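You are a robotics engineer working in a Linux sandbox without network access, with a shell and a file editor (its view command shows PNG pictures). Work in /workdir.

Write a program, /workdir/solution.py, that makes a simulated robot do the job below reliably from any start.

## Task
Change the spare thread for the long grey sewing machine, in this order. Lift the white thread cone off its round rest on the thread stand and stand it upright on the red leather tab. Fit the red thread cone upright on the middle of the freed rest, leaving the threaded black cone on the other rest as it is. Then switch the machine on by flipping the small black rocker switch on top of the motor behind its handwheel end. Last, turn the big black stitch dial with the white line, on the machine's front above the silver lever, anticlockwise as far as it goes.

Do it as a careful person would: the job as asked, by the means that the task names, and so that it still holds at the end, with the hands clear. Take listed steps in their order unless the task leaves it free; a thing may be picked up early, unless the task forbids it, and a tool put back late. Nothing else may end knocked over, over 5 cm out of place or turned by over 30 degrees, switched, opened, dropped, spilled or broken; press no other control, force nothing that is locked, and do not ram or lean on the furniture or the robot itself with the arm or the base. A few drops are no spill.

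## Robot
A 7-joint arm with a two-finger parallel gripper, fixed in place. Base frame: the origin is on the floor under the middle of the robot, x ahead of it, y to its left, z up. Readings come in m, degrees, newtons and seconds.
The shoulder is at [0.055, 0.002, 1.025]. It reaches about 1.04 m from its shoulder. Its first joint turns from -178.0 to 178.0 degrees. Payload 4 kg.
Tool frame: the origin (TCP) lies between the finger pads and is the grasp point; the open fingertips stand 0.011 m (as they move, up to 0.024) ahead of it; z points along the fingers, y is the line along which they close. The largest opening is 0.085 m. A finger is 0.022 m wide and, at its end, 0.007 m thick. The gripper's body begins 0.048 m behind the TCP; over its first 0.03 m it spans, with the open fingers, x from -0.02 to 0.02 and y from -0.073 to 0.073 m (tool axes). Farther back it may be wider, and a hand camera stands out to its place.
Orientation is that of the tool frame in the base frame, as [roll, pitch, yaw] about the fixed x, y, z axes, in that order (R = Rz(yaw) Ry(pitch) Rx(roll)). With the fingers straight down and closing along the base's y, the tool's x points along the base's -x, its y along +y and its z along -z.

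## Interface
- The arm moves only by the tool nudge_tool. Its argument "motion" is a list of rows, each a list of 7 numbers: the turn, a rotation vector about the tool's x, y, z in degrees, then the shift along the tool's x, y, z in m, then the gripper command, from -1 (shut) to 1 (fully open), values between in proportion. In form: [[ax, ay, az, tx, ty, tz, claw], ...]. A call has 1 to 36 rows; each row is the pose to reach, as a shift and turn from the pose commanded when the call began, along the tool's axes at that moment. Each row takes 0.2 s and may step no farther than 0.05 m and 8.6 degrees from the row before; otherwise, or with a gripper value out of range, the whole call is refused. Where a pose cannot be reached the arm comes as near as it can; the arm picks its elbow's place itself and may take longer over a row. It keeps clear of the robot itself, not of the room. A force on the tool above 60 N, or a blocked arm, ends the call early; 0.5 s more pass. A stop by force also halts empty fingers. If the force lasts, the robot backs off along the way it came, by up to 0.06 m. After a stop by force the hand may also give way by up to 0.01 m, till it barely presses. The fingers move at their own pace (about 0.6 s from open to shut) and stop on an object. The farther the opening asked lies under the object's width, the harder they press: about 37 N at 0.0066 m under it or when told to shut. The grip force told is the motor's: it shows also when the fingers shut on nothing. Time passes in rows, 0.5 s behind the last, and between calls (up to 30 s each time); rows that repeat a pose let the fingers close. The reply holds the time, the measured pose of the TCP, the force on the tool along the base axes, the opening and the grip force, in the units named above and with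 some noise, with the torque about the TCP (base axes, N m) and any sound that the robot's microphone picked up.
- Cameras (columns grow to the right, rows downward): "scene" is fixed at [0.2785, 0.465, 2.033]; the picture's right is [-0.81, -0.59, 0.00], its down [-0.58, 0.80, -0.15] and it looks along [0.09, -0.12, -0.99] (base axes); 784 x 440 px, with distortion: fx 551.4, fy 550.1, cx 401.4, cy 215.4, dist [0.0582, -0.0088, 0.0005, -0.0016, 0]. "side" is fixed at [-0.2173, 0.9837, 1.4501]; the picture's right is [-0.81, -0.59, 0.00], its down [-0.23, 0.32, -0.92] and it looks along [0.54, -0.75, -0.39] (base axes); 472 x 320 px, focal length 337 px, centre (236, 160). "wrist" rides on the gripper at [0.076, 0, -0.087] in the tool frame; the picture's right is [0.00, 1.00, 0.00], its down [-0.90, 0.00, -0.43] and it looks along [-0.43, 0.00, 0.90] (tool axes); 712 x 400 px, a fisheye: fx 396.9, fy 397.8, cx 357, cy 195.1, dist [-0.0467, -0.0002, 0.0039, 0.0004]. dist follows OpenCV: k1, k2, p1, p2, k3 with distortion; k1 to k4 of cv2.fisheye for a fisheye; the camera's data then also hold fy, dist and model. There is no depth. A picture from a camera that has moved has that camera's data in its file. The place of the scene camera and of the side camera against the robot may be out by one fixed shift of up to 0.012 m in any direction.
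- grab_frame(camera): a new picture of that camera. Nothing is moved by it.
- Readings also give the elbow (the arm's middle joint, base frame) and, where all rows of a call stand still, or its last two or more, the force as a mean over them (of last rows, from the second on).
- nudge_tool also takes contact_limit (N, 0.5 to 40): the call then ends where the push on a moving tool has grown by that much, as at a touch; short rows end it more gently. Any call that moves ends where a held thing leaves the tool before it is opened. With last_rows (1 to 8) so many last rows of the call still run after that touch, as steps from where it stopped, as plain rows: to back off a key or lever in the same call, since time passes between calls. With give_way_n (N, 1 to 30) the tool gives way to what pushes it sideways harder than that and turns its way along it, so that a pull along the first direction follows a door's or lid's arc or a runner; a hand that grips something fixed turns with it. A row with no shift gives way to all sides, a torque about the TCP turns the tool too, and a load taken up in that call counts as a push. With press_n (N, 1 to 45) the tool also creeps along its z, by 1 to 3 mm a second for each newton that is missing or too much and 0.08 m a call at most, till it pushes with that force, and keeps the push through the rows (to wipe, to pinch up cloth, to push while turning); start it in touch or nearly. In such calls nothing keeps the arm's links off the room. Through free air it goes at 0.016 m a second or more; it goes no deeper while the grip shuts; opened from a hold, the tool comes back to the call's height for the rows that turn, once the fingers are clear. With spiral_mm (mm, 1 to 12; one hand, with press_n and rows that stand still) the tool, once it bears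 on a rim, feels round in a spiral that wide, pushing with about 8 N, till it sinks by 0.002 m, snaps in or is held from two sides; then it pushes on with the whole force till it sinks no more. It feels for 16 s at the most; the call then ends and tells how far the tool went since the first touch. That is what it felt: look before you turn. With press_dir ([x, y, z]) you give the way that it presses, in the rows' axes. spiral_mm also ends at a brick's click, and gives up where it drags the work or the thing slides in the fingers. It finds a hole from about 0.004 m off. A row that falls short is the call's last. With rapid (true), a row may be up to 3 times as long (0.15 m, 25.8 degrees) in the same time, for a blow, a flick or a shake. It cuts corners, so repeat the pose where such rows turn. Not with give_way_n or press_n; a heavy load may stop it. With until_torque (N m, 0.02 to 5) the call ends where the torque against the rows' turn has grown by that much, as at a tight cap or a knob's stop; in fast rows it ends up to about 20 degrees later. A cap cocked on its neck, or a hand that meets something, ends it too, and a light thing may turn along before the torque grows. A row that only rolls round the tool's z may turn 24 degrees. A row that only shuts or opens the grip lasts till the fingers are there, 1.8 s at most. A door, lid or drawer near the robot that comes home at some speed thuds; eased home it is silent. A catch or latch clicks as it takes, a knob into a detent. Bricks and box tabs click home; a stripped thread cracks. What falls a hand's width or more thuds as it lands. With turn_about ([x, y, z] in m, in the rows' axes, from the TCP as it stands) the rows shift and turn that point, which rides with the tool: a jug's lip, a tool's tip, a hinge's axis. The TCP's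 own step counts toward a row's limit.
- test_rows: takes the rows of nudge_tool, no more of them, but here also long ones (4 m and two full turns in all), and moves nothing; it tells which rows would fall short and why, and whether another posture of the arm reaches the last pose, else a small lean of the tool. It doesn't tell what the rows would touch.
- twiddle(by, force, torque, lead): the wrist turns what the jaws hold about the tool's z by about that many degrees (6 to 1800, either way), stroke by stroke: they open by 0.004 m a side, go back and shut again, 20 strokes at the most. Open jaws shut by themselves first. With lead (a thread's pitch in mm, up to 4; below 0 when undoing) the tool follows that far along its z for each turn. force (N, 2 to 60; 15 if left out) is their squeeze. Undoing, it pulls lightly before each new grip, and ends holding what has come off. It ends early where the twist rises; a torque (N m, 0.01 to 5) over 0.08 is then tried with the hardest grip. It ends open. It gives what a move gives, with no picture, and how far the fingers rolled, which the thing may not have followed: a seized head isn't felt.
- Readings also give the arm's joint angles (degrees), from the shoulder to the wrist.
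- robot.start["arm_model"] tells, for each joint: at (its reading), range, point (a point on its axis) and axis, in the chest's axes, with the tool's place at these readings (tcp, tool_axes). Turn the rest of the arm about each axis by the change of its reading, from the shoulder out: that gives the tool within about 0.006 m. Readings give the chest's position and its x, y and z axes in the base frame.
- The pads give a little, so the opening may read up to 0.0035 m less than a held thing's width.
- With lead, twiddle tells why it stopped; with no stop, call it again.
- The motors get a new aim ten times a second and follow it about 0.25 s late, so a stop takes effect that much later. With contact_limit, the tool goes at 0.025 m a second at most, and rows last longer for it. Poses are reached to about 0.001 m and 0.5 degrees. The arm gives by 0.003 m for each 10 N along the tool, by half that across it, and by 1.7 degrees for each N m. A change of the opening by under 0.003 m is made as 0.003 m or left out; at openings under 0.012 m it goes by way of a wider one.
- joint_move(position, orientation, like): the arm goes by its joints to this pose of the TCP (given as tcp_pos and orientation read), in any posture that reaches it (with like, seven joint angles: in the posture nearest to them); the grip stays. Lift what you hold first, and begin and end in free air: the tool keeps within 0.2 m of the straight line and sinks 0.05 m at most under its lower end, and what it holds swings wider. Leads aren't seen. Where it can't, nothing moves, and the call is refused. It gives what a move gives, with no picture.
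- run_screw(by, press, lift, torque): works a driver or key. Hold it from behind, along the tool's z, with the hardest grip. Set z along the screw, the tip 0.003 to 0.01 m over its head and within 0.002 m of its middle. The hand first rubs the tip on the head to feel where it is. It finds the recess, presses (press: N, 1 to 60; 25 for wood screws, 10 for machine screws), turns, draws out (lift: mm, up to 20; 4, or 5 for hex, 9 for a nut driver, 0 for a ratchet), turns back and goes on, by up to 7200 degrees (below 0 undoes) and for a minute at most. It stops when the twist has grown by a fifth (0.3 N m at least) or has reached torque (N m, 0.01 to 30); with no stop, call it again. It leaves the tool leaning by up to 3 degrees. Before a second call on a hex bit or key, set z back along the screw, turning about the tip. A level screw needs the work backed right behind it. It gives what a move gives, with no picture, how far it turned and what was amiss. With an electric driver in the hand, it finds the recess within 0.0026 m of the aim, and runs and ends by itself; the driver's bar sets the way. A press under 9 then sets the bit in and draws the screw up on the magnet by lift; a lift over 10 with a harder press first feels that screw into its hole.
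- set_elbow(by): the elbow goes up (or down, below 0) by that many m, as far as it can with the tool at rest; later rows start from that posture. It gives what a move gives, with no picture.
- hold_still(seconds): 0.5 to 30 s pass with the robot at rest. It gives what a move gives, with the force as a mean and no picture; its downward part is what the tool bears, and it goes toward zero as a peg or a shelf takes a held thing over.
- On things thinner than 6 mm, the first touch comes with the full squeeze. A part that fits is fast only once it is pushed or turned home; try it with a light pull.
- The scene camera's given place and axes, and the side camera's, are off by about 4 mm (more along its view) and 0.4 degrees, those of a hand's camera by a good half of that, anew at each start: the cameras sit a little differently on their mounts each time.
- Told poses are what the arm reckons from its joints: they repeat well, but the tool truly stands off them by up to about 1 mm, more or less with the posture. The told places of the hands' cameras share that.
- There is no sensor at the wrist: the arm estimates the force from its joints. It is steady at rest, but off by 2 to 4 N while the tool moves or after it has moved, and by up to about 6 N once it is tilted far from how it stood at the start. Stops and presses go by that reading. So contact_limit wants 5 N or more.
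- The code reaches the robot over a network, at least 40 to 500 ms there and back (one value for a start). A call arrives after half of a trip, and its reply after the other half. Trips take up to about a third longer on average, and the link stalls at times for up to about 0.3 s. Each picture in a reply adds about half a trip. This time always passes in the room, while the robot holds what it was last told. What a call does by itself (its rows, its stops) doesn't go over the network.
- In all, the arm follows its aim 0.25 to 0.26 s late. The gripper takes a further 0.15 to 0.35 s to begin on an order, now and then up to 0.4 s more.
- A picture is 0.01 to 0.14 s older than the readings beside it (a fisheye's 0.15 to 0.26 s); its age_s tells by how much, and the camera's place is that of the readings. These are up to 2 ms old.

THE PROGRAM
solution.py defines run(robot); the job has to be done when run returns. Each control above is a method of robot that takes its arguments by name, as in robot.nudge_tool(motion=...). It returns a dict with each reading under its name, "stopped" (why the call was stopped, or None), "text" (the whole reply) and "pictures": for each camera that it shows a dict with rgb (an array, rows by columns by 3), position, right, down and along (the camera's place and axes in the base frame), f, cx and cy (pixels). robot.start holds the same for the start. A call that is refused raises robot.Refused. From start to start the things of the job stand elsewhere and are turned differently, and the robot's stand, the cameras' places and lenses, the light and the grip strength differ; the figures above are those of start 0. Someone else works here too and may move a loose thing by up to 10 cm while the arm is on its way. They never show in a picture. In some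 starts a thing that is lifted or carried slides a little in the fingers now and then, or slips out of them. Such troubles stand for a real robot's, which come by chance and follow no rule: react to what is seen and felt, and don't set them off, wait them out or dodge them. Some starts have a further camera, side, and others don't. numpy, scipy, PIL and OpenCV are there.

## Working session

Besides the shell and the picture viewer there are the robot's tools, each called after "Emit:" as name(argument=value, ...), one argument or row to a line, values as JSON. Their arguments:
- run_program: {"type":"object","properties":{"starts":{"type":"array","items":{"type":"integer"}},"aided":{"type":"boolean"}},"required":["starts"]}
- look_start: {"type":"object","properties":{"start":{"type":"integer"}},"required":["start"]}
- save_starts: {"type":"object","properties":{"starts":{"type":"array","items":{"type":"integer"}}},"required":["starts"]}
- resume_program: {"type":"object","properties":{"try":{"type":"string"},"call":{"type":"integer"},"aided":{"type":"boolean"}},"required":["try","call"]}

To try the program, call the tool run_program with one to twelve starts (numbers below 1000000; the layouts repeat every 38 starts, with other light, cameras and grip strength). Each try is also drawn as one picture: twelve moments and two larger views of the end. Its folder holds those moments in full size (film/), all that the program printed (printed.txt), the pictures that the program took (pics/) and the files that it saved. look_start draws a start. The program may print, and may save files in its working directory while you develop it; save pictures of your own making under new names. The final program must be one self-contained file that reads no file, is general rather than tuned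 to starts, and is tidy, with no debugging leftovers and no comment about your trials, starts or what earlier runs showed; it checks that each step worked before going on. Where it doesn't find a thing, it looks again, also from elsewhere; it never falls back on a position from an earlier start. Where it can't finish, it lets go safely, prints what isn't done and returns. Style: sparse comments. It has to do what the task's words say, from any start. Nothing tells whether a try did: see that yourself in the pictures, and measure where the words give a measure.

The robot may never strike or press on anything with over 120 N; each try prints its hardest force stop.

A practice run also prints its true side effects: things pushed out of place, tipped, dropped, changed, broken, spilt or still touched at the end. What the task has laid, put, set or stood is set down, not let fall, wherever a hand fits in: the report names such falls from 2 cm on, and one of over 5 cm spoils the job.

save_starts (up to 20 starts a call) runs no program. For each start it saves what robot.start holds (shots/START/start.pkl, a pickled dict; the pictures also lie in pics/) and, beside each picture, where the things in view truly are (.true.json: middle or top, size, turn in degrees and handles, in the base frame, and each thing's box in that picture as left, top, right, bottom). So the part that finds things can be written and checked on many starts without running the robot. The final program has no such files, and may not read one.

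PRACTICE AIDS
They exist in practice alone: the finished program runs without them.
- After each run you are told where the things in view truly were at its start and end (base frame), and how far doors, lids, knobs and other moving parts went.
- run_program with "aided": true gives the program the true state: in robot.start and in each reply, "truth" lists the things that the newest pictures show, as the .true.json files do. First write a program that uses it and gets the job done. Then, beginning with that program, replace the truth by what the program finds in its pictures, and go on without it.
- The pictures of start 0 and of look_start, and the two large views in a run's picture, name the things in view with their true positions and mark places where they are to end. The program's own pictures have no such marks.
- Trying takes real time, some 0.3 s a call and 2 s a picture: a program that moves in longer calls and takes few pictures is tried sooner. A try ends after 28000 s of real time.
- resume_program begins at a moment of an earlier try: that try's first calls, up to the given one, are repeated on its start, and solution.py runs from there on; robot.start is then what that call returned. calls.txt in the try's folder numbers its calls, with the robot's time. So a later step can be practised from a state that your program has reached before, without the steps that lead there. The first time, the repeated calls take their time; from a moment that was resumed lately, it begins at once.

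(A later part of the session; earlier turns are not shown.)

Emit:
run_program(
  starts=[1001,1002,1003,1004,1005,1006,1007,1008,1009,1010],
)

```text
start 1001: the program ran to its end; ended at 234 s after 115 calls; force stops 0; side effects: none; picture: runs/029_start1001/film.png
truly, at the start (base frame, m): thread cone middle [0.466, -0.664, 1.12], turned 0.0 degrees; leather tab middle [0.26, -0.231, 0.821], turned -12.0 degrees; thread cone middle [0.114, -0.591, 0.887], turned -176.0 degrees; free spool rest top [0.466, -0.664, 1.053], turned 0.0 degrees; machine power switch middle [0.407, -0.493, 1.015], turned to -12.0 degrees (shut -12.0, open 12.0); stitch length dial middle [0.475, -0.348, 0.925], turned to 60.0 degrees (shut 0.0, open 120.0); handwheel middle [0.288, -0.412, 0.984], turned to 0.0 degrees (shut 0.0, open 360.0); winder tension knob middle [0.534, -0.446, 1.077], turned to 90.0 degrees (shut 0.0, open 180.0); oil reservoir lid middle [0.365, -0.333, 0.886], turned to -0.0 degrees (shut 0.0, open 110.0)
truly, at the end (base frame, m): thread cone middle [0.259, -0.233, 0.89], turned -45.0 degrees; leather tab middle [0.26, -0.231, 0.821], turned -12.0 degrees; thread cone middle [0.466, -0.665, 1.12], turned 155.0 degrees; free spool rest top [0.466, -0.664, 1.053], turned 0.0 degrees; machine power switch middle [0.407, -0.493, 1.015], turned to 12.0 degrees (shut -12.0, open 12.0); stitch length dial middle [0.475, -0.348, 0.925], turned to 0.6 degrees (shut 0.0, open 120.0); handwheel middle [0.288, -0.412, 0.984], turned to 0.0 degrees (shut 0.0, open 360.0); oil reservoir lid middle [0.365, -0.333, 0.886], turned to -0.0 degrees (shut 0.0, open 110.0); threaded cone middle [0.29, -0.73, 1.121], turned 0.0 degrees;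 winder tension knob middle [0.534, -0.446, 1.077], turned to 90.0 degrees (shut 0.0, open 180.0); reverse lever middle [0.475, -0.328, 0.871], turned to -0.0 degrees (shut 0.0, open 22.0); sewing thread middle [0.403, -0.74, 1.248]
truly, parts that move: machine power switch turns from -12 (shut) to 12 (open) degrees: -12 at the start, -12 to 12 on the way, 12 at the end; stitch length dial turns from 0 (shut) to 120 (open) degrees: 60 at the start, 0.6 to 60 on the way, 0.6 at the end; handwheel turns from 0 (shut) to 360 (open) degrees: 0 at the start, 0 to 0 on the way, 0 at the end; winder tension knob turns from 0 (shut) to 180 (open) degrees: 90 at the start, 90 to 90 on the way, 90 at the end; oil reservoir lid turns from 0 (shut) to 110 (open) degrees: -0 at the start, -0 to -0 on the way, -0 at the end; reverse lever turns from 0 (shut) to 22 (open) degrees: -0 at the start, -0 to -0 on the way, -0 at the end; bobbin winder latch turns from 0 (shut) to 46 (open) degrees: 0 at the start, 0 to 0 on the way, 0 at the end
All steps are done.

start 1002: the program ran to its end; ended at 361 s after 147 calls; force stops 0; side effects: none; picture: runs/029_start1002/film.png
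truly, at the start (base frame, m): thread cone middle [0.564, 0.566, 1.12], turned 90.0 degrees; leather tab middle [0.247, 0.339, 0.821], turned -123.0 degrees; thread cone middle [0.468, 0.206, 0.887], turned 104.0 degrees; free spool rest top [0.564, 0.566, 1.053], turned 90.0 degrees; machine power switch middle [0.393, 0.507, 1.015], turned to -12.0 degrees (shut -12.0, open 12.0); stitch length dial middle [0.248, 0.575, 0.925], turned to 60.0 degrees (shut 0.0, open 120.0); handwheel middle [0.312, 0.388, 0.984], turned to 0.0 degrees (shut 0.0, open 360.0)
truly, at the end (base frame, m): thread cone middle [0.245, 0.337, 0.89], turned 70.0 degrees; leather tab middle [0.247, 0.339, 0.821], turned -123.0 degrees; thread cone middle [0.563, 0.566, 1.12], turned 78.0 degrees; free spool rest top [0.564, 0.566, 1.053], turned 90.0 degrees; machine power switch middle [0.393, 0.507, 1.015], turned to 12.0 degrees (shut -12.0, open 12.0); stitch length dial middle [0.248, 0.575, 0.925], turned to 0.2 degrees (shut 0.0, open 120.0); handwheel middle [0.312, 0.388, 0.984], turned to 0.0 degrees (shut 0.0, open 360.0); oil reservoir lid middle [0.233, 0.465, 0.886], turned to -0.0 degrees (shut 0.0, open 110.0); threaded cone middle [0.63, 0.39, 1.121], turned 90.0 degrees; winder tension knob middle [0.346, 0.634, 1.077], turned to 90.0 degrees (shut 0.0, open 180.0); reverse lever middle [0.228, 0.575, 0.871], turned to -0.0 degrees (shut 0.0, open 22.0); sewing thread middle [0.64, 0.503, 1.248]
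truly, parts that move: machine power switch turns from -12 (shut) to 12 (open) degrees: -12 at the start, -12 to 12 on the way, 12 at the end; stitch length dial turns from 0 (shut) to 120 (open) degrees: 60 at the start, 0.2 to 60 on the way, 0.2 at the end; handwheel turns from 0 (shut) to 360 (open) degrees: 0 at the start, 0 to 0 on the way, 0 at the end; oil reservoir lid turns from 0 (shut) to 110 (open) degrees: -0 at the start, -0 to -0 on the way, -0 at the end; winder tension knob turns from 0 (shut) to 180 (open) degrees: 90 at the start, 90 to 90 on the way, 90 at the end; bobbin winder latch turns from 0 (shut) to 46 (open) degrees: 0 at the start, 0 to 0 on the way, 0 at the end; reverse lever turns from 0 (shut) to 22 (open) degrees: -0 at the start, -0 to -0 on the way, -0 at the end
All steps are done.

start 1003: the program ran to its end; ended at 290 s after 141 calls; force stops 0; side effects: none; picture: runs/029_start1003/film.png
truly, at the start (base frame, m): thread cone middle [0.564, 0.566, 1.12], turned 90.0 degrees; leather tab middle [0.217, 0.306, 0.821], turned -131.0 degrees; thread cone middle [0.382, 0.22, 0.887], turned 122.0 degrees; free spool rest top [0.564, 0.566, 1.053], turned 90.0 degrees; machine power switch middle [0.392, 0.507, 1.015], turned to -12.0 degrees (shut -12.0, open 12.0); stitch length dial middle [0.248, 0.575, 0.925], turned to 60.0 degrees (shut 0.0, open 120.0); handwheel middle [0.312, 0.388, 0.984], turned to 0.0 degrees (shut 0.0, open 360.0); threaded cone middle [0.63, 0.39, 1.121], turned 90.0 degrees
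truly, at the end (base frame, m): thread cone middle [0.215, 0.306, 0.89], turned 57.0 degrees; leather tab middle [0.217, 0.306, 0.821], turned -131.0 degrees; thread cone middle [0.563, 0.567, 1.12], turned 61.0 degrees; free spool rest top [0.564, 0.566, 1.053], turned 90.0 degrees; machine power switch middle [0.393, 0.507, 1.015], turned to 12.0 degrees (shut -12.0, open 12.0); stitch length dial middle [0.248, 0.575, 0.925], turned to 0.0 degrees (shut 0.0, open 120.0); handwheel middle [0.312, 0.388, 0.984], turned to 0.0 degrees (shut 0.0, open 360.0); threaded cone middle [0.63, 0.39, 1.121], turned 90.0 degrees; oil reservoir lid middle [0.233, 0.465, 0.886], turned to -0.0 degrees (shut 0.0, open 110.0); winder tension knob middle [0.346, 0.635, 1.077], turned to 90.0 degrees (shut 0.0, open 180.0); sewing thread middle [0.64, 0.503, 1.248]
truly, parts that move: machine power switch turns from -12 (shut) to 12 (open) degrees: -12 at the start, -12 to 12 on the way, 12 at the end; stitch length dial turns from 0 (shut) to 120 (open) degrees: 60 at the start, 0 to 60 on the way, 0 at the end; handwheel turns from 0 (shut) to 360 (open) degrees: 0 at the start, 0 to 0 on the way, 0 at the end; oil reservoir lid turns from 0 (shut) to 110 (open) degrees: -0 at the start, -0 to -0 on the way, -0 at the end; winder tension knob turns from 0 (shut) to 180 (open) degrees: 90 at the start, 90 to 90 on the way, 90 at the end; reverse lever turns from 0 (shut) to 22 (open) degrees: -0 at the start, -0 to -0 on the way, -0 at the end; bobbin winder latch turns from 0 (shut) to 46 (open) degrees: 0 at the start, 0 to 0 on the way, 0 at the end; thread tension knob turns from 0 (shut) to 240 (open) degrees: 120 at the start, 120 to 120 on the way, 120 at the end
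All steps are done.

start 1004: the program ran to its end; ended at 235 s after 124 calls; force stops 0; side effects: none; picture: runs/029_start1004/film.png
truly, at the start (base frame, m): thread cone middle [0.614, 0.516, 1.12], turned 90.0 degrees; leather tab middle [0.3, 0.148, 0.821], turned -38.0 degrees; thread cone middle [0.241, 0.334, 0.887], turned -40.0 degrees; free spool rest top [0.614, 0.516, 1.053], turned 90.0 degrees; machine power switch middle [0.443, 0.457, 1.015], turned to -12.0 degrees (shut -12.0, open 12.0); stitch length dial middle [0.298, 0.525, 0.925], turned to 60.0 degrees (shut 0.0, open 120.0); handwheel middle [0.362, 0.338, 0.984], turned to 0.0 degrees (shut 0.0, open 360.0); winder tension knob middle [0.396, 0.584, 1.077], turned to 90.0 degrees (shut 0.0, open 180.0); oil reservoir lid middle [0.283, 0.415, 0.886], turned to -0.0 degrees (shut 0.0, open 110.0); threaded cone middle [0.68, 0.34, 1.121], turned 90.0 degrees
truly, at the end (base frame, m): thread cone middle [0.302, 0.147, 0.89], turned 180.0 degrees; leather tab middle [0.3, 0.148, 0.821], turned -38.0 degrees; thread cone middle [0.615, 0.517, 1.12], turned -25.0 degrees; free spool rest top [0.614, 0.516, 1.053], turned 90.0 degrees; machine power switch middle [0.443, 0.457, 1.015], turned to 12.0 degrees (shut -12.0, open 12.0); stitch length dial middle [0.298, 0.525, 0.925], turned to 0.5 degrees (shut 0.0, open 120.0); handwheel middle [0.362, 0.338, 0.984], turned to 0.0 degrees (shut 0.0, open 360.0); threaded cone middle [0.68, 0.34, 1.121], turned 90.0 degrees; oil reservoir lid middle [0.283, 0.415, 0.886], turned to -0.0 degrees (shut 0.0, open 110.0); winder tension knob middle [0.396, 0.584, 1.077], turned to 90.0 degrees (shut 0.0, open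 180.0); sewing thread middle [0.69, 0.453, 1.248]
truly, parts that move: machine power switch turns from -12 (shut) to 12 (open) degrees: -12 at the start, -12 to 12 on the way, 12 at the end; stitch length dial turns from 0 (shut) to 120 (open) degrees: 60 at the start, 0.5 to 60 on the way, 0.5 at the end; handwheel turns from 0 (shut) to 360 (open) degrees: 0 at the start, 0 to 0 on the way, 0 at the end; winder tension knob turns from 0 (shut) to 180 (open) degrees: 90 at the start, 90 to 90 on the way, 90 at the end; oil reservoir lid turns from 0 (shut) to 110 (open) degrees: -0 at the start, -0 to -0 on the way, -0 at the end; bobbin winder latch turns from 0 (shut) to 46 (open) degrees: 0 at the start, 0 to 0 on the way, 0 at the end; reverse lever turns from 0 (shut) to 22 (open) degrees: -0 at the start, -0 to -0 on the way, -0 at the end
All steps are done.

start 1005: the program ran to its end; ended at 234 s after 127 calls; force stops 0; side effects: none; picture: runs/029_start1005/film.png
truly, at the start (base frame, m): thread cone middle [0.564, 0.566, 1.12], turned 90.0 degrees; leather tab middle [0.147, 0.222, 0.821], turned 42.0 degrees; thread cone middle [0.254, 0.351, 0.887], turned 88.0 degrees; free spool rest top [0.564, 0.566, 1.053], turned 90.0 degrees; machine power switch middle [0.392, 0.507, 1.015], turned to -12.0 degrees (shut -12.0, open 12.0); stitch length dial middle [0.248, 0.575, 0.925], turned to 60.0 degrees (shut 0.0, open 120.0); handwheel middle [0.312, 0.388, 0.984], turned to 0.0 degrees (shut 0.0, open 360.0); threaded cone middle [0.63, 0.39, 1.121], turned 90.0 degrees
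truly, at the end (base frame, m): thread cone middle [0.147, 0.223, 0.89], turned -166.0 degrees; leather tab middle [0.147, 0.222, 0.821], turned 42.0 degrees; thread cone middle [0.565, 0.567, 1.12], turned 134.0 degrees; free spool rest top [0.564, 0.566, 1.053], turned 90.0 degrees; machine power switch middle [0.393, 0.507, 1.015], turned to 12.0 degrees (shut -12.0, open 12.0); stitch length dial middle [0.248, 0.575, 0.925], turned to 0.0 degrees (shut 0.0, open 120.0); handwheel middle [0.312, 0.388, 0.984], turned to 0.1 degrees (shut 0.0, open 360.0); oil reservoir lid middle [0.233, 0.465, 0.886], turned to -0.0 degrees (shut 0.0, open 110.0); threaded cone middle [0.63, 0.39, 1.121], turned 90.0 degrees; winder tension knob middle [0.346, 0.635, 1.077], turned to 90.0 degrees (shut 0.0, open 180.0); reverse lever middle [0.228, 0.575, 0.871], turned to -0.0 degrees (shut 0.0, open 22.0); sewing thread middle [0.64, 0.503, 1.248]
truly, parts that move: machine power switch turns from -12 (shut) to 12 (open) degrees: -12 at the start, -12 to 12 on the way, 12 at the end; stitch length dial turns from 0 (shut) to 120 (open) degrees: 60 at the start, -0 to 60 on the way, 0 at the end; handwheel turns from 0 (shut) to 360 (open) degrees: 0 at the start, 0 to 0.1 on the way, 0.1 at the end; oil reservoir lid turns from 0 (shut) to 110 (open) degrees: -0 at the start, -0 to -0 on the way, -0 at the end; winder tension knob turns from 0 (shut) to 180 (open) degrees: 90 at the start, 90 to 90 on the way, 90 at the end; reverse lever turns from 0 (shut) to 22 (open) degrees: -0 at the start, -0 to -0 on the way, -0 at the end; bobbin winder latch turns from 0 (shut) to 46 (open) degrees: 0 at the start, 0 to 0 on the way, 0 at the end
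All steps are done.

start 1006: the program ran to its end; ended at 251 s after 130 calls; force stops 0; side effects: none; picture: runs/029_start1006/film.png
truly, at the start (base frame, m): thread cone middle [0.799, 0.001, 1.12], turned 45.0 degrees; leather tab middle [0.336, 0.138, 0.821], turned -7.0 degrees; thread cone middle [0.464, -0.016, 0.887], turned 104.0 degrees; free spool rest top [0.799, 0.001, 1.053], turned 45.0 degrees; machine power switch middle [0.636, 0.081, 1.015], turned to -12.0 degrees (shut -12.0, open 12.0); stitch length dial middle [0.582, 0.231, 0.925], turned to 60.0 degrees (shut 0.0, open 120.0); handwheel middle [0.495, 0.054, 0.984], turned to 0.0 degrees (shut 0.0, open 360.0); winder tension knob middle [0.693, 0.204, 1.077], turned to 90.0 degrees (shut 0.0, open 180.0); oil reservoir lid middle [0.493, 0.164, 0.886], turned to -0.0 degrees (shut 0.0, open 110.0)
truly, at the end (base frame, m): thread cone middle [0.335, 0.138, 0.89], turned 15.0 degrees; leather tab middle [0.336, 0.138, 0.821], turned -7.0 degrees; thread cone middle [0.799, -0.001, 1.12], turned 43.0 degrees; free spool rest top [0.799, 0.001, 1.053], turned 45.0 degrees; machine power switch middle [0.637, 0.08, 1.015], turned to 12.0 degrees (shut -12.0, open 12.0); stitch length dial middle [0.582, 0.231, 0.925], turned to 0.4 degrees (shut 0.0, open 120.0); handwheel middle [0.495, 0.054, 0.984], turned to 0.0 degrees (shut 0.0, open 360.0); threaded cone middle [0.721, -0.17, 1.121], turned 45.0 degrees; oil reservoir lid middle [0.493, 0.164, 0.886], turned to -0.0 degrees (shut 0.0, open 110.0); winder tension knob middle [0.693, 0.204, 1.077], turned to 90.0 degrees (shut 0.0, open 180.0); sewing thread middle [0.808, -0.097, 1.248]
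truly, parts that move: machine power switch turns from -12 (shut) to 12 (open) degrees: -12 at the start, -12 to 12 on the way, 12 at the end; stitch length dial turns from 0 (shut) to 120 (open) degrees: 60 at the start, 0.4 to 60 on the way, 0.4 at the end; handwheel turns from 0 (shut) to 360 (open) degrees: 0 at the start, 0 to 0 on the way, 0 at the end; winder tension knob turns from 0 (shut) to 180 (open) degrees: 90 at the start, 90 to 90 on the way, 90 at the end; oil reservoir lid turns from 0 (shut) to 110 (open) degrees: -0 at the start, -0 to -0 on the way, -0 at the end; bobbin winder latch turns from 0 (shut) to 46 (open) degrees: 0 at the start, 0 to 0 on the way, 0 at the end; reverse lever turns from 0 (shut) to 22 (open) degrees: -0 at the start, -0 to -0 on the way, -0 at the end
All steps are done.

start 1007: the program ran to its end; ended at 239 s after 119 calls; force stops 0; side effects: none; picture: runs/029_start1007/film.png
truly, at the start (base frame, m): thread cone middle [0.664, 0.516, 1.12], turned 90.0 degrees; leather tab middle [0.395, 0.28, 0.821], turned -61.0 degrees; thread cone middle [0.489, 0.177, 0.887], turned 98.0 degrees; free spool rest top [0.664, 0.516, 1.053], turned 90.0 degrees; machine power switch middle [0.492, 0.457, 1.015], turned to -12.0 degrees (shut -12.0, open 12.0); stitch length dial middle [0.348, 0.525, 0.925], turned to 60.0 degrees (shut 0.0, open 120.0); handwheel middle [0.412, 0.338, 0.984], turned to 0.0 degrees (shut 0.0, open 360.0)
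truly, at the end (base frame, m): thread cone middle [0.395, 0.28, 0.89], turned 59.0 degrees; leather tab middle [0.395, 0.28, 0.821], turned -61.0 degrees; thread cone middle [0.664, 0.516, 1.12], turned 53.0 degrees; free spool rest top [0.664, 0.516, 1.053], turned 90.0 degrees; machine power switch middle [0.493, 0.457, 1.015], turned to 12.0 degrees (shut -12.0, open 12.0); stitch length dial middle [0.348, 0.525, 0.925], turned to -0.0 degrees (shut 0.0, open 120.0); handwheel middle [0.412, 0.338, 0.984], turned to 0.0 degrees (shut 0.0, open 360.0); threaded cone middle [0.73, 0.34, 1.121], turned 90.0 degrees; oil reservoir lid middle [0.333, 0.415, 0.886], turned to -0.0 degrees (shut 0.0, open 110.0)
truly, parts that move: machine power switch turns from -12 (shut) to 12 (open) degrees: -12 at the start, -12 to 12 on the way, 12 at the end; stitch length dial turns from 0 (shut) to 120 (open) degrees: 60 at the start, -0 to 60 on the way, -0 at the end; handwheel turns from 0 (shut) to 360 (open) degrees: 0 at the start, 0 to 0 on the way, 0 at the end; oil reservoir lid turns from 0 (shut) to 110 (open) degrees: -0 at the start, -0 to -0 on the way, -0 at the end; winder tension knob turns from 0 (shut) to 180 (open) degrees: 90 at the start, 90 to 90 on the way, 90 at the end; bobbin winder latch turns from 0 (shut) to 46 (open) degrees: 0 at the start, 0 to 0 on the way, 0 at the end; reverse lever turns from 0 (shut) to 22 (open) degrees: -0 at the start, -0 to -0 on the way, -0 at the end
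All steps are done.

start 1008: the program ran to its end; ended at 261 s after 131 calls; force stops 0; side effects: none; picture: runs/029_start1008/film.png
truly, at the start (base frame, m): thread cone middle [0.714, 0.416, 1.12], turned 90.0 degrees; leather tab middle [0.273, 0.11, 0.821], turned -172.0 degrees; thread cone middle [0.443, 0.133, 0.887], turned -132.0 degrees; free spool rest top [0.714, 0.416, 1.053], turned 90.0 degrees; machine power switch middle [0.543, 0.357, 1.015], turned to -12.0 degrees (shut -12.0, open 12.0); stitch length dial middle [0.398, 0.425, 0.925], turned to 60.0 degrees (shut 0.0, open 120.0); handwheel middle [0.462, 0.238, 0.984], turned to 0.0 degrees (shut 0.0, open 360.0); oil reservoir lid middle [0.383, 0.315, 0.886], turned to -0.0 degrees (shut 0.0, open 110.0)
truly, at the end (base frame, m): thread cone middle [0.271, 0.112, 0.89], turned 0.0 degrees; leather tab middle [0.273, 0.11, 0.821], turned -172.0 degrees; thread cone middle [0.712, 0.416, 1.12], turned 169.0 degrees; free spool rest top [0.714, 0.416, 1.053], turned 90.0 degrees; machine power switch middle [0.543, 0.357, 1.015], turned to 12.0 degrees (shut -12.0, open 12.0); stitch length dial middle [0.398, 0.425, 0.925], turned to 0.0 degrees (shut 0.0, open 120.0); handwheel middle [0.462, 0.238, 0.984], turned to 0.0 degrees (shut 0.0, open 360.0); threaded cone middle [0.78, 0.24, 1.121], turned 90.0 degrees; oil reservoir lid middle [0.383, 0.315, 0.886], turned to -0.0 degrees (shut 0.0, open 110.0); winder tension knob middle [0.496, 0.484, 1.077], turned to 90.0 degrees (shut 0.0, open 180.0); sewing thread middle [0.79, 0.353, 1.248]; reverse lever middle [0.378, 0.425, 0.871], turned to -0.0 degrees (shut 0.0, open 22.0)
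truly, parts that move: machine power switch turns from -12 (shut) to 12 (open) degrees: -12 at the start, -12 to 12 on the way, 12 at the end; stitch length dial turns from 0 (shut) to 120 (open) degrees: 60 at the start, 0 to 60 on the way, 0 at the end; handwheel turns from 0 (shut) to 360 (open) degrees: 0 at the start, 0 to 0 on the way, 0 at the end; oil reservoir lid turns from 0 (shut) to 110 (open) degrees: -0 at the start, -0 to -0 on the way, -0 at the end; winder tension knob turns from 0 (shut) to 180 (open) degrees: 90 at the start, 90 to 90 on the way, 90 at the end; reverse lever turns from 0 (shut) to 22 (open) degrees: -0 at the start, -0 to -0 on the way, -0 at the end; bobbin winder latch turns from 0 (shut) to 46 (open) degrees: 0 at the start, 0 to 0 on the way, 0 at the end
All steps are done.

start 1009: the program ran to its end; ended at 265 s after 119 calls; force stops 0; side effects: none; picture: runs/029_start1009/film.png
truly, at the start (base frame, m): thread cone middle [0.614, 0.516, 1.12], turned 90.0 degrees; leather tab middle [0.329, 0.299, 0.821], turned -99.0 degrees; thread cone middle [0.573, 0.131, 0.887], turned -50.0 degrees; free spool rest top [0.614, 0.516, 1.053], turned 90.0 degrees; machine power switch middle [0.443, 0.457, 1.015], turned to -12.0 degrees (shut -12.0, open 12.0); stitch length dial middle [0.298, 0.525, 0.925], turned to 60.0 degrees (shut 0.0, open 120.0)
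truly, at the end (base frame, m): thread cone middle [0.329, 0.29, 0.89], turned 133.0 degrees; leather tab middle [0.329, 0.299, 0.821], turned -99.0 degrees; thread cone middle [0.616, 0.515, 1.12], turned -50.0 degrees; free spool rest top [0.614, 0.516, 1.053], turned 90.0 degrees; machine power switch middle [0.443, 0.457, 1.015], turned to 12.0 degrees (shut -12.0, open 12.0); stitch length dial middle [0.298, 0.525, 0.925], turned to 0.4 degrees (shut 0.0, open 120.0); handwheel middle [0.362, 0.338, 0.984], turned to -0.0 degrees (shut 0.0, open 360.0); threaded cone middle [0.68, 0.34, 1.121], turned 90.0 degrees; oil reservoir lid middle [0.283, 0.415, 0.886], turned to -0.0 degrees (shut 0.0, open 110.0); winder tension knob middle [0.396, 0.584, 1.077], turned to 90.0 degrees (shut 0.0, open 180.0); sewing thread middle [0.69, 0.453, 1.248]; reverse lever middle [0.278, 0.525, 0.871], turned to -0.0 degrees (shut 0.0, open 22.0)
truly, parts that move: machine power switch turns from -12 (shut) to 12 (open) degrees: -12 at the start, -12 to 12 on the way, 12 at the end; stitch length dial turns from 0 (shut) to 120 (open) degrees: 60 at the start, 0.4 to 60 on the way, 0.4 at the end; handwheel turns from 0 (shut) to 360 (open) degrees: 0 at the start, 0 to 0 on the way, -0 at the end; oil reservoir lid turns from 0 (shut) to 110 (open) degrees: -0 at the start, -0 to -0 on the way, -0 at the end; winder tension knob turns from 0 (shut) to 180 (open) degrees: 90 at the start, 90 to 90 on the way, 90 at the end; reverse lever turns from 0 (shut) to 22 (open) degrees: -0 at the start, -0 to -0 on the way, -0 at the end; bobbin winder latch turns from 0 (shut) to 46 (open) degrees: 0 at the start, 0 to 0 on the way, 0 at the end; thread tension knob turns from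 0 (shut) to 240 (open) degrees: 120 at the start, 120 to 120 on the way, 120 at the end
All steps are done.

start 1010: the program ran to its end; ended at 244 s after 130 calls; force stops 0; side effects: none; picture: runs/029_start1010/film.png
truly, at the start (base frame, m): thread cone middle [0.835, -0.034, 1.12], turned 45.0 degrees; leather tab middle [0.317, -0.034, 0.821], turned 29.0 degrees; thread cone middle [0.421, 0.037, 0.887], turned 18.0 degrees; free spool rest top [0.835, -0.034, 1.053], turned 45.0 degrees; machine power switch middle [0.672, 0.046, 1.015], turned to -12.0 degrees (shut -12.0, open 12.0); stitch length dial middle [0.617, 0.196, 0.925], turned to 60.0 degrees (shut 0.0, open 120.0); handwheel middle [0.53, 0.018, 0.984], turned to 0.0 degrees (shut 0.0, open 360.0); oil reservoir lid middle [0.529, 0.129, 0.886], turned to -0.0 degrees (shut 0.0, open 110.0); winder tension knob middle [0.729, 0.169, 1.077], turned to 90.0 degrees (shut 0.0, open 180.0); reverse lever middle [0.603, 0.21, 0.871], turned to -0.0 degrees (shut 0.0, open 22.0)
truly, at the end (base frame, m): thread cone middle [0.32, -0.034, 0.89], turned 131.0 degrees; leather tab middle [0.316, -0.034, 0.821], turned 29.0 degrees; thread cone middle [0.837, -0.035, 1.12], turned 47.0 degrees; free spool rest top [0.835, -0.034, 1.053], turned 45.0 degrees; machine power switch middle [0.672, 0.045, 1.015], turned to 12.0 degrees (shut -12.0, open 12.0); stitch length dial middle [0.617, 0.196, 0.925], turned to -0.0 degrees (shut 0.0, open 120.0); handwheel middle [0.53, 0.018, 0.984], turned to 0.0 degrees (shut 0.0, open 360.0); threaded cone middle [0.757, -0.205, 1.121], turned 45.0 degrees; oil reservoir lid middle [0.529, 0.129, 0.886], turned to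 -0.0 degrees (shut 0.0, open 110.0); winder tension knob middle [0.729, 0.169, 1.077], turned to 90.0 degrees (shut 0.0, open 180.0); sewing thread middle [0.844, -0.132, 1.248]
truly, parts that move: machine power switch turns from -12 (shut) to 12 (open) degrees: -12 at the start, -12 to 12 on the way, 12 at the end; stitch length dial turns from 0 (shut) to 120 (open) degrees: 60 at the start, -0 to 60 on the way, -0 at the end; handwheel turns from 0 (shut) to 360 (open) degrees: 0 at the start, 0 to 0 on the way, 0 at the end; oil reservoir lid turns from 0 (shut) to 110 (open) degrees: -0 at the start, -0 to -0 on the way, -0 at the end; winder tension knob turns from 0 (shut) to 180 (open) degrees: 90 at the start, 90 to 90 on the way, 90 at the end; reverse lever turns from 0 (shut) to 22 (open) degrees: -0 at the start, -0 to -0 on the way, -0 at the end; bobbin winder latch turns from 0 (shut) to 46 (open) degrees: 0 at the start, 0 to 0 on the way, 0 at the end
All steps are done.
```

```bash
cd /workdir; ls runs | grep 029; cmp solution.py v/clean_2.py && echo same; for d in runs/029_*; do echo "== $d"; wc -l $d/calls.txt; cat $d/printed.txt | head -20; grep -n -i -E "left the tool|thud|slip|drop|fell" $d/calls.txt | head; done
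```

```text
029_start1001
029_start1002
029_start1003
029_start1004
029_start1005
029_start1006
029_start1007
029_start1008
029_start1009
029_start1010
same
== runs/029_start1001
115 runs/029_start1001/calls.txt
All steps are done.
== runs/029_start1002
147 runs/029_start1002/calls.txt
All steps are done.
== runs/029_start1003
141 runs/029_start1003/calls.txt
All steps are done.
== runs/029_start1004
124 runs/029_start1004/calls.txt
All steps are done.
== runs/029_start1005
127 runs/029_start1005/calls.txt
All steps are done.
== runs/029_start1006
130 runs/029_start1006/calls.txt
All steps are done.
== runs/029_start1007
119 runs/029_start1007/calls.txt
All steps are done.
== runs/029_start1008
131 runs/029_start1008/calls.txt
All steps are done.
== runs/029_start1009
119 runs/029_start1009/calls.txt
All steps are done.
== runs/029_start1010
128 runs/029_start1010/calls.txt
All steps are done.
```

```bash
cd /workdir; ls runs/029_start1002; cut -c1-220 runs/029_start1002/calls.txt | head -160
```

```text
calls.txt
film
film.png
pics
printed.txt
solution.py
1 0.3 s grab_frame
2 7.0 s joint_move
3 10.8 s joint_move
4 14.8 s joint_move
5 18.5 s joint_move
6 20.0 s hold_still
7 20.6 s grab_frame
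8 25.4 s joint_move
9 26.9 s hold_still
10 27.4 s grab_frame
11 29.9 s nudge_tool
12 35.7 s joint_move
13 40.0 s joint_move
14 42.2 s joint_move
15 43.7 s hold_still
16 44.2 s grab_frame
17 46.2 s nudge_tool
18 47.8 s hold_still
19 48.3 s grab_frame
20 50.7 s nudge_tool
21 53.1 s nudge_tool
22 57.5 s nudge_tool
23 62.1 s joint_move
24 64.8 s joint_move
25 66.3 s hold_still
26 66.9 s grab_frame
27 67.8 s grab_frame
28 71.5 s nudge_tool
29 74.3 s nudge_tool
30 76.8 s nudge_tool
31 79.3 s nudge_tool
32 83.9 s nudge_tool
33 85.7 s nudge_tool
34 88.0 s nudge_tool
35 90.5 s nudge_tool
36 92.5 s nudge_tool
37 94.0 s hold_still
38 94.5 s grab_frame
39 97.0 s nudge_tool
40 103.5 s joint_move
41 106.9 s joint_move
42 110.3 s joint_move
43 113.6 s joint_move
44 116.9 s joint_move
45 120.5 s joint_move
46 122.0 s hold_still
47 122.6 s grab_frame
48 124.9 s nudge_tool
49 126.5 s hold_still
50 127.0 s grab_frame
51 129.0 s nudge_tool
52 130.6 s hold_still
53 131.2 s grab_frame
54 133.8 s nudge_tool
55 136.0 s nudge_tool
56 140.0 s nudge_tool
57 141.9 s nudge_tool
58 144.1 s nudge_tool
59 146.0 s nudge_tool
60 147.6 s hold_still
61 148.3 s grab_frame
62 150.2 s grab_frame
63 152.5 s nudge_tool
64 156.1 s joint_move
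65 157.5 s hold_still
66 158.0 s grab_frame
67 160.2 s nudge_tool
68 161.7 s hold_still
69 162.3 s grab_frame
70 164.3 s nudge_tool
71 165.9 s hold_still
72 166.4 s grab_frame
73 168.8 s nudge_tool
74 171.8 s nudge_tool
75 175.5 s nudge_tool
76 179.3 s joint_move
77 183.4 s joint_move
78 185.6 s joint_move
79 188.0 s nudge_tool
80 190.4 s nudge_tool
81 192.7 s nudge_tool
82 194.5 s nudge_tool
83 199.8 s nudge_tool
84 202.1 s nudge_tool
85 204.2 s nudge_tool
86 206.6 s nudge_tool
87 208.6 s nudge_tool
88 210.2 s hold_still
89 210.8 s grab_frame
90 215.2 s joint_move
91 216.7 s hold_still
92 217.3 s grab_frame
93 220.1 s nudge_tool
94 223.6 s joint_move
95 226.8 s joint_move
96 229.4 s nudge_tool
97 230.6 s nudge_tool
98 231.8 s nudge_tool
99 233.1 s nudge_tool
100 234.3 s nudge_tool
101 235.6 s nudge_tool
102 238.5 s nudge_tool
103 241.0 s nudge_tool
104 244.4 s joint_move
105 247.3 s joint_move
106 248.9 s hold_still
107 249.5 s grab_frame
108 252.8 s joint_move
109 256.4 s joint_move
110 260.0 s joint_move
111 263.7 s joint_move
112 267.4 s joint_move
113 270.1 s joint_move
114 271.6 s hold_still
115 272.1 s grab_frame
116 274.8 s nudge_tool
117 278.7 s joint_move
118 282.6 s joint_move
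119 285.3 s nudge_tool
120 287.5 s nudge_tool
121 292.1 s nudge_tool
122 295.5 s nudge_tool
123 297.6 s nudge_tool
124 299.8 s nudge_tool
125 301.7 s nudge_tool
126 305.4 s joint_move
127 309.0 s joint_move
128 312.5 s joint_move
129 315.9 s joint_move
130 317.6 s hold_still
131 318.1 s grab_frame
132 320.7 s joint_move
133 323.7 s joint_move
134 327.1 s joint_move
135 330.6 s joint_move
136 334.0 s joint_move
137 337.5 s joint_move
138 339.1 s hold_still
139 339.6 s grab_frame
140 344.7 s joint_move
141 348.6 s joint_move
142 350.0 s hold_still
143 350.7 s grab_frame
144 354.9 s joint_move
145 358.2 s joint_move
146 359.7 s hold_still
147 360.4 s grab_frame
```

```bash
cd /workdir; cut -c1-120 runs/029_start1003/calls.txt | paste - - - | column -t | head -60; echo; cut -c1-120 runs/029_start1001/calls.txt | paste - - - | column -t | head -60; ls runs/029_start1002/pics runs/029_start1003/pics | grep -v json
```

```text
runs/029_start1002/pics:
000_scene.png
000_side.png
000_wrist.png
001_scene.png
010_wrist.png
014_wrist.png
022_wrist.png
026_wrist.png
035_wrist.png
036_scene.png
050_wrist.png
063_wrist.png
067_wrist.png
070_wrist.png
080_wrist.png
081_scene.png
085_wrist.png
089_wrist.png
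092_wrist.png
113_wrist.png
117_wrist.png
134_wrist.png
144_wrist.png
163_wrist.png
172_wrist.png
176_wrist.png
181_wrist.png

runs/029_start1003/pics:
000_scene.png
000_side.png
000_wrist.png
001_scene.png
005_wrist.png
009_wrist.png
017_wrist.png
020_wrist.png
032_wrist.png
033_scene.png
047_wrist.png
060_wrist.png
064_wrist.png
067_wrist.png
078_wrist.png
079_scene.png
084_wrist.png
087_wrist.png
091_wrist.png
112_wrist.png
116_wrist.png
132_wrist.png
140_wrist.png
155_wrist.png
161_wrist.png
166_wrist.png
174_wrist.pngbash: column: command not found
bash: column: command not found
```

View /workdir/runs/029_start1002/film.png

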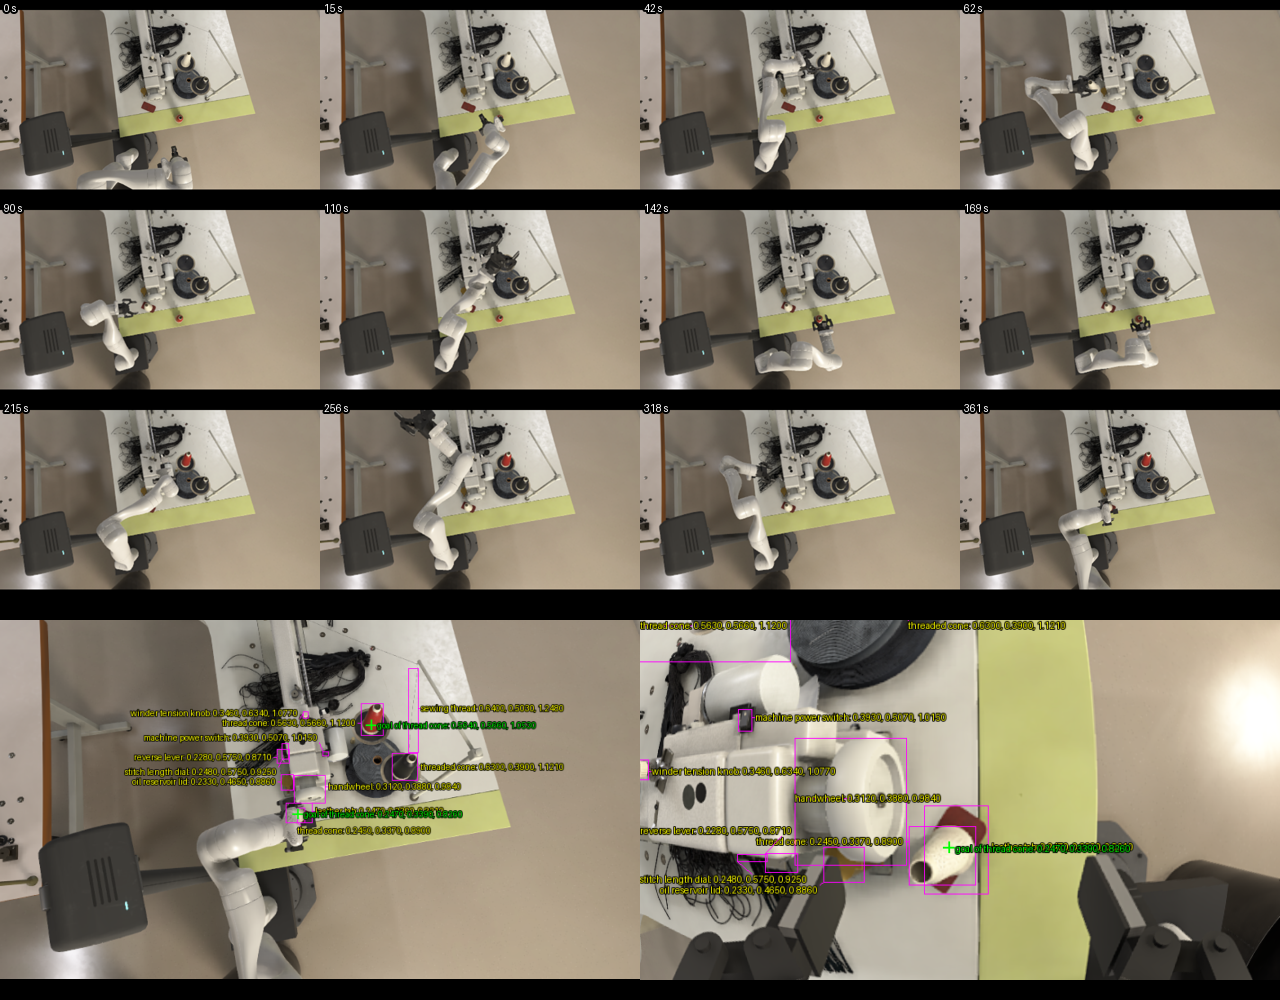

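View /workdir/runs/029_start1003/film.png

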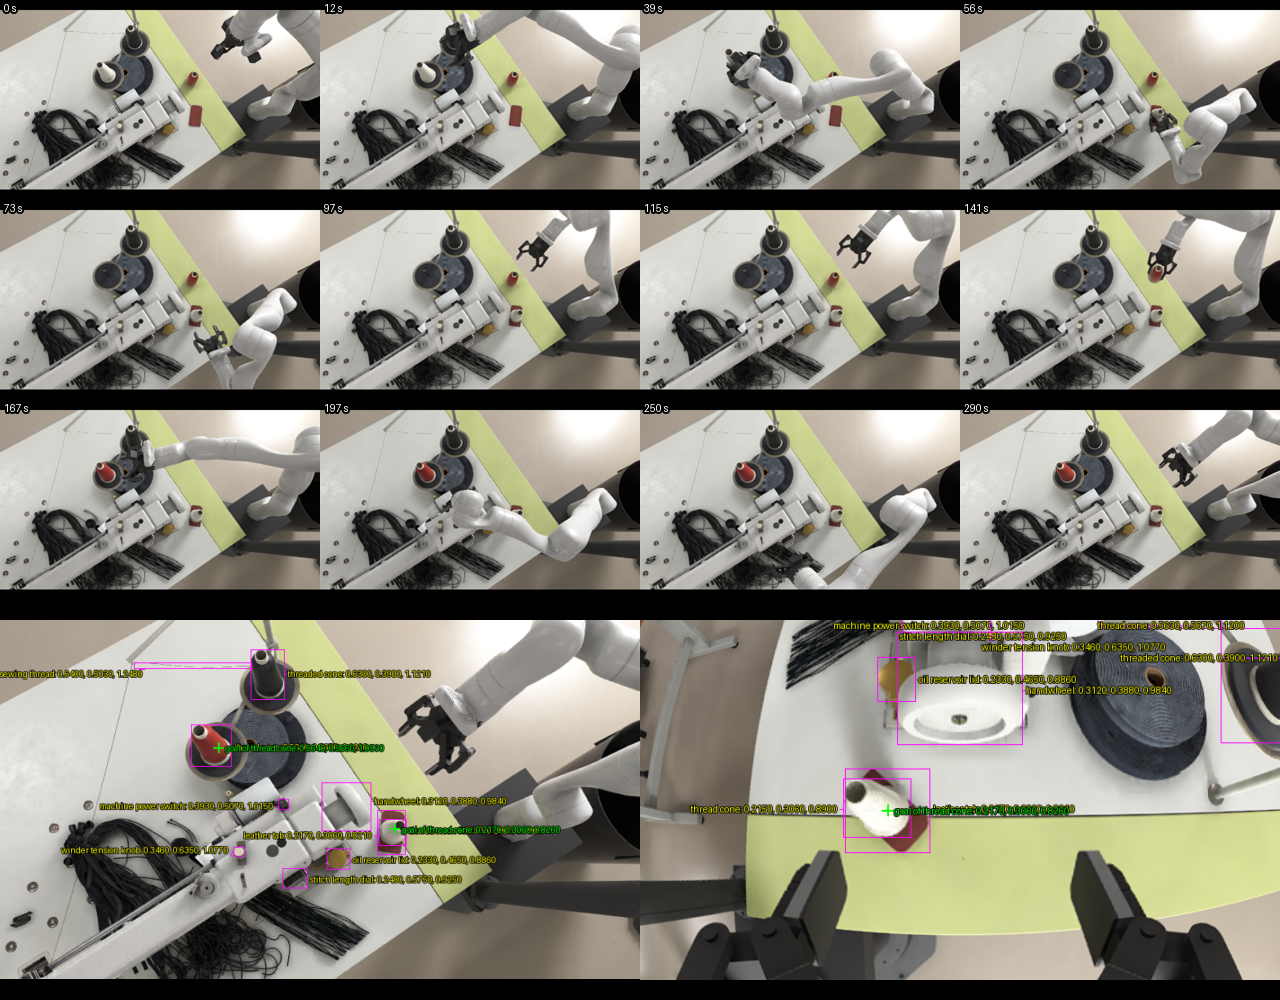

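```bash
cd /workdir; python3 - <<'E'
from PIL import Image, ImageDraw
import glob,os
for r,ids in (("029_start1002",["063_wrist","067_wrist","070_wrist","080_wrist","081_scene","085_wrist","089_wrist","092_wrist"]),("029_start1003",["060_wrist","064_wrist","067_wrist","078_wrist","079_scene","084_wrist","087_wrist","091_wrist"])):
    W,H=534,300
    im=Image.new("RGB",(W*3,H*3))
    for k,i in enumerate(ids):
        p=Image.open(f"runs/{r}/pics/{i}.png").convert("RGB").resize((W,H))
        ImageDraw.Draw(p).text((4,4),i,fill=(255,255,0))
        im.paste(p,((k%3)*W,(k//3)*H))
    im.save(f"/tmp/{r}_red.png")
E
cut -c1-120 runs/029_start1003/calls.txt | paste - - - - | sed -n 10,24p; grep -n -i "def take\|def grip\|def lift\|def move_cone\|def pick\|def carry\|def holding\|def .*cone" solution.py; for d in runs/029_*; do echo $d $(ls $d/pics | grep scene.png | tr '\n' ' '); done
```

```text
37 70.4 s grab_frame	38 72.5 s nudge_tool	39 78.5 s joint_move	40 82.1 s joint_move
41 84.9 s joint_move	42 87.7 s joint_move	43 90.5 s joint_move	44 93.3 s joint_move
45 94.6 s hold_still	46 94.8 s grab_frame	47 96.7 s nudge_tool	48 97.9 s hold_still
49 98.1 s grab_frame	50 99.8 s nudge_tool	51 101.0 s hold_still	52 101.3 s grab_frame
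53 103.5 s nudge_tool	54 106.0 s nudge_tool	55 109.2 s nudge_tool	56 111.6 s nudge_tool
57 113.3 s nudge_tool	58 115.1 s nudge_tool	59 116.3 s hold_still	60 116.6 s grab_frame
61 118.1 s grab_frame	62 120.0 s nudge_tool	63 125.3 s joint_move	64 126.6 s hold_still
65 126.8 s grab_frame	66 128.7 s nudge_tool	67 129.9 s hold_still	68 130.1 s grab_frame
69 131.8 s nudge_tool	70 133.0 s hold_still	71 133.2 s grab_frame	72 135.3 s nudge_tool
73 137.7 s nudge_tool	74 141.1 s nudge_tool	75 144.0 s joint_move	76 146.7 s joint_move
77 149.7 s joint_move	78 151.8 s nudge_tool	79 154.0 s nudge_tool	80 155.9 s nudge_tool
81 157.7 s nudge_tool	82 161.6 s nudge_tool	83 163.6 s nudge_tool	84 165.3 s nudge_tool
85 167.5 s nudge_tool	86 169.4 s nudge_tool	87 170.7 s hold_still	88 170.9 s grab_frame
89 175.2 s joint_move	90 176.4 s hold_still	91 176.7 s grab_frame	92 179.1 s nudge_tool
93 183.3 s joint_move	94 186.1 s joint_move	95 188.2 s nudge_tool	96 189.2 s nudge_tool
402:    def hold(self, cone):
512:    def take_posture(self, q):
721:def cone_outline(name, eye):
810:def cone_guesses(view, name, feet, lying=False):
835:def standing(cone):
839:def waist(cone):
843:def find_cone(view, name, guesses):
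1265:    def rate(self, cone, grips, gap, backwards=False):
1308:    def pick(self, name):
1402:    def recover(self, cone):
1518:def check_cones(porter):
runs/029_start1001 000_scene.png 001_scene.png 032_scene.png
runs/029_start1002 000_scene.png 001_scene.png 036_scene.png 081_scene.png
runs/029_start1003 000_scene.png 001_scene.png 033_scene.png 079_scene.png
runs/029_start1004 000_scene.png 001_scene.png 030_scene.png
runs/029_start1005 000_scene.png 001_scene.png 033_scene.png
runs/029_start1006 000_scene.png 001_scene.png 038_scene.png
runs/029_start1007 000_scene.png 001_scene.png 035_scene.png
runs/029_start1008 000_scene.png 001_scene.png 034_scene.png
runs/029_start1009 000_scene.png 001_scene.png 036_scene.png
runs/029_start1010 000_scene.png 001_scene.png 044_scene.png
```

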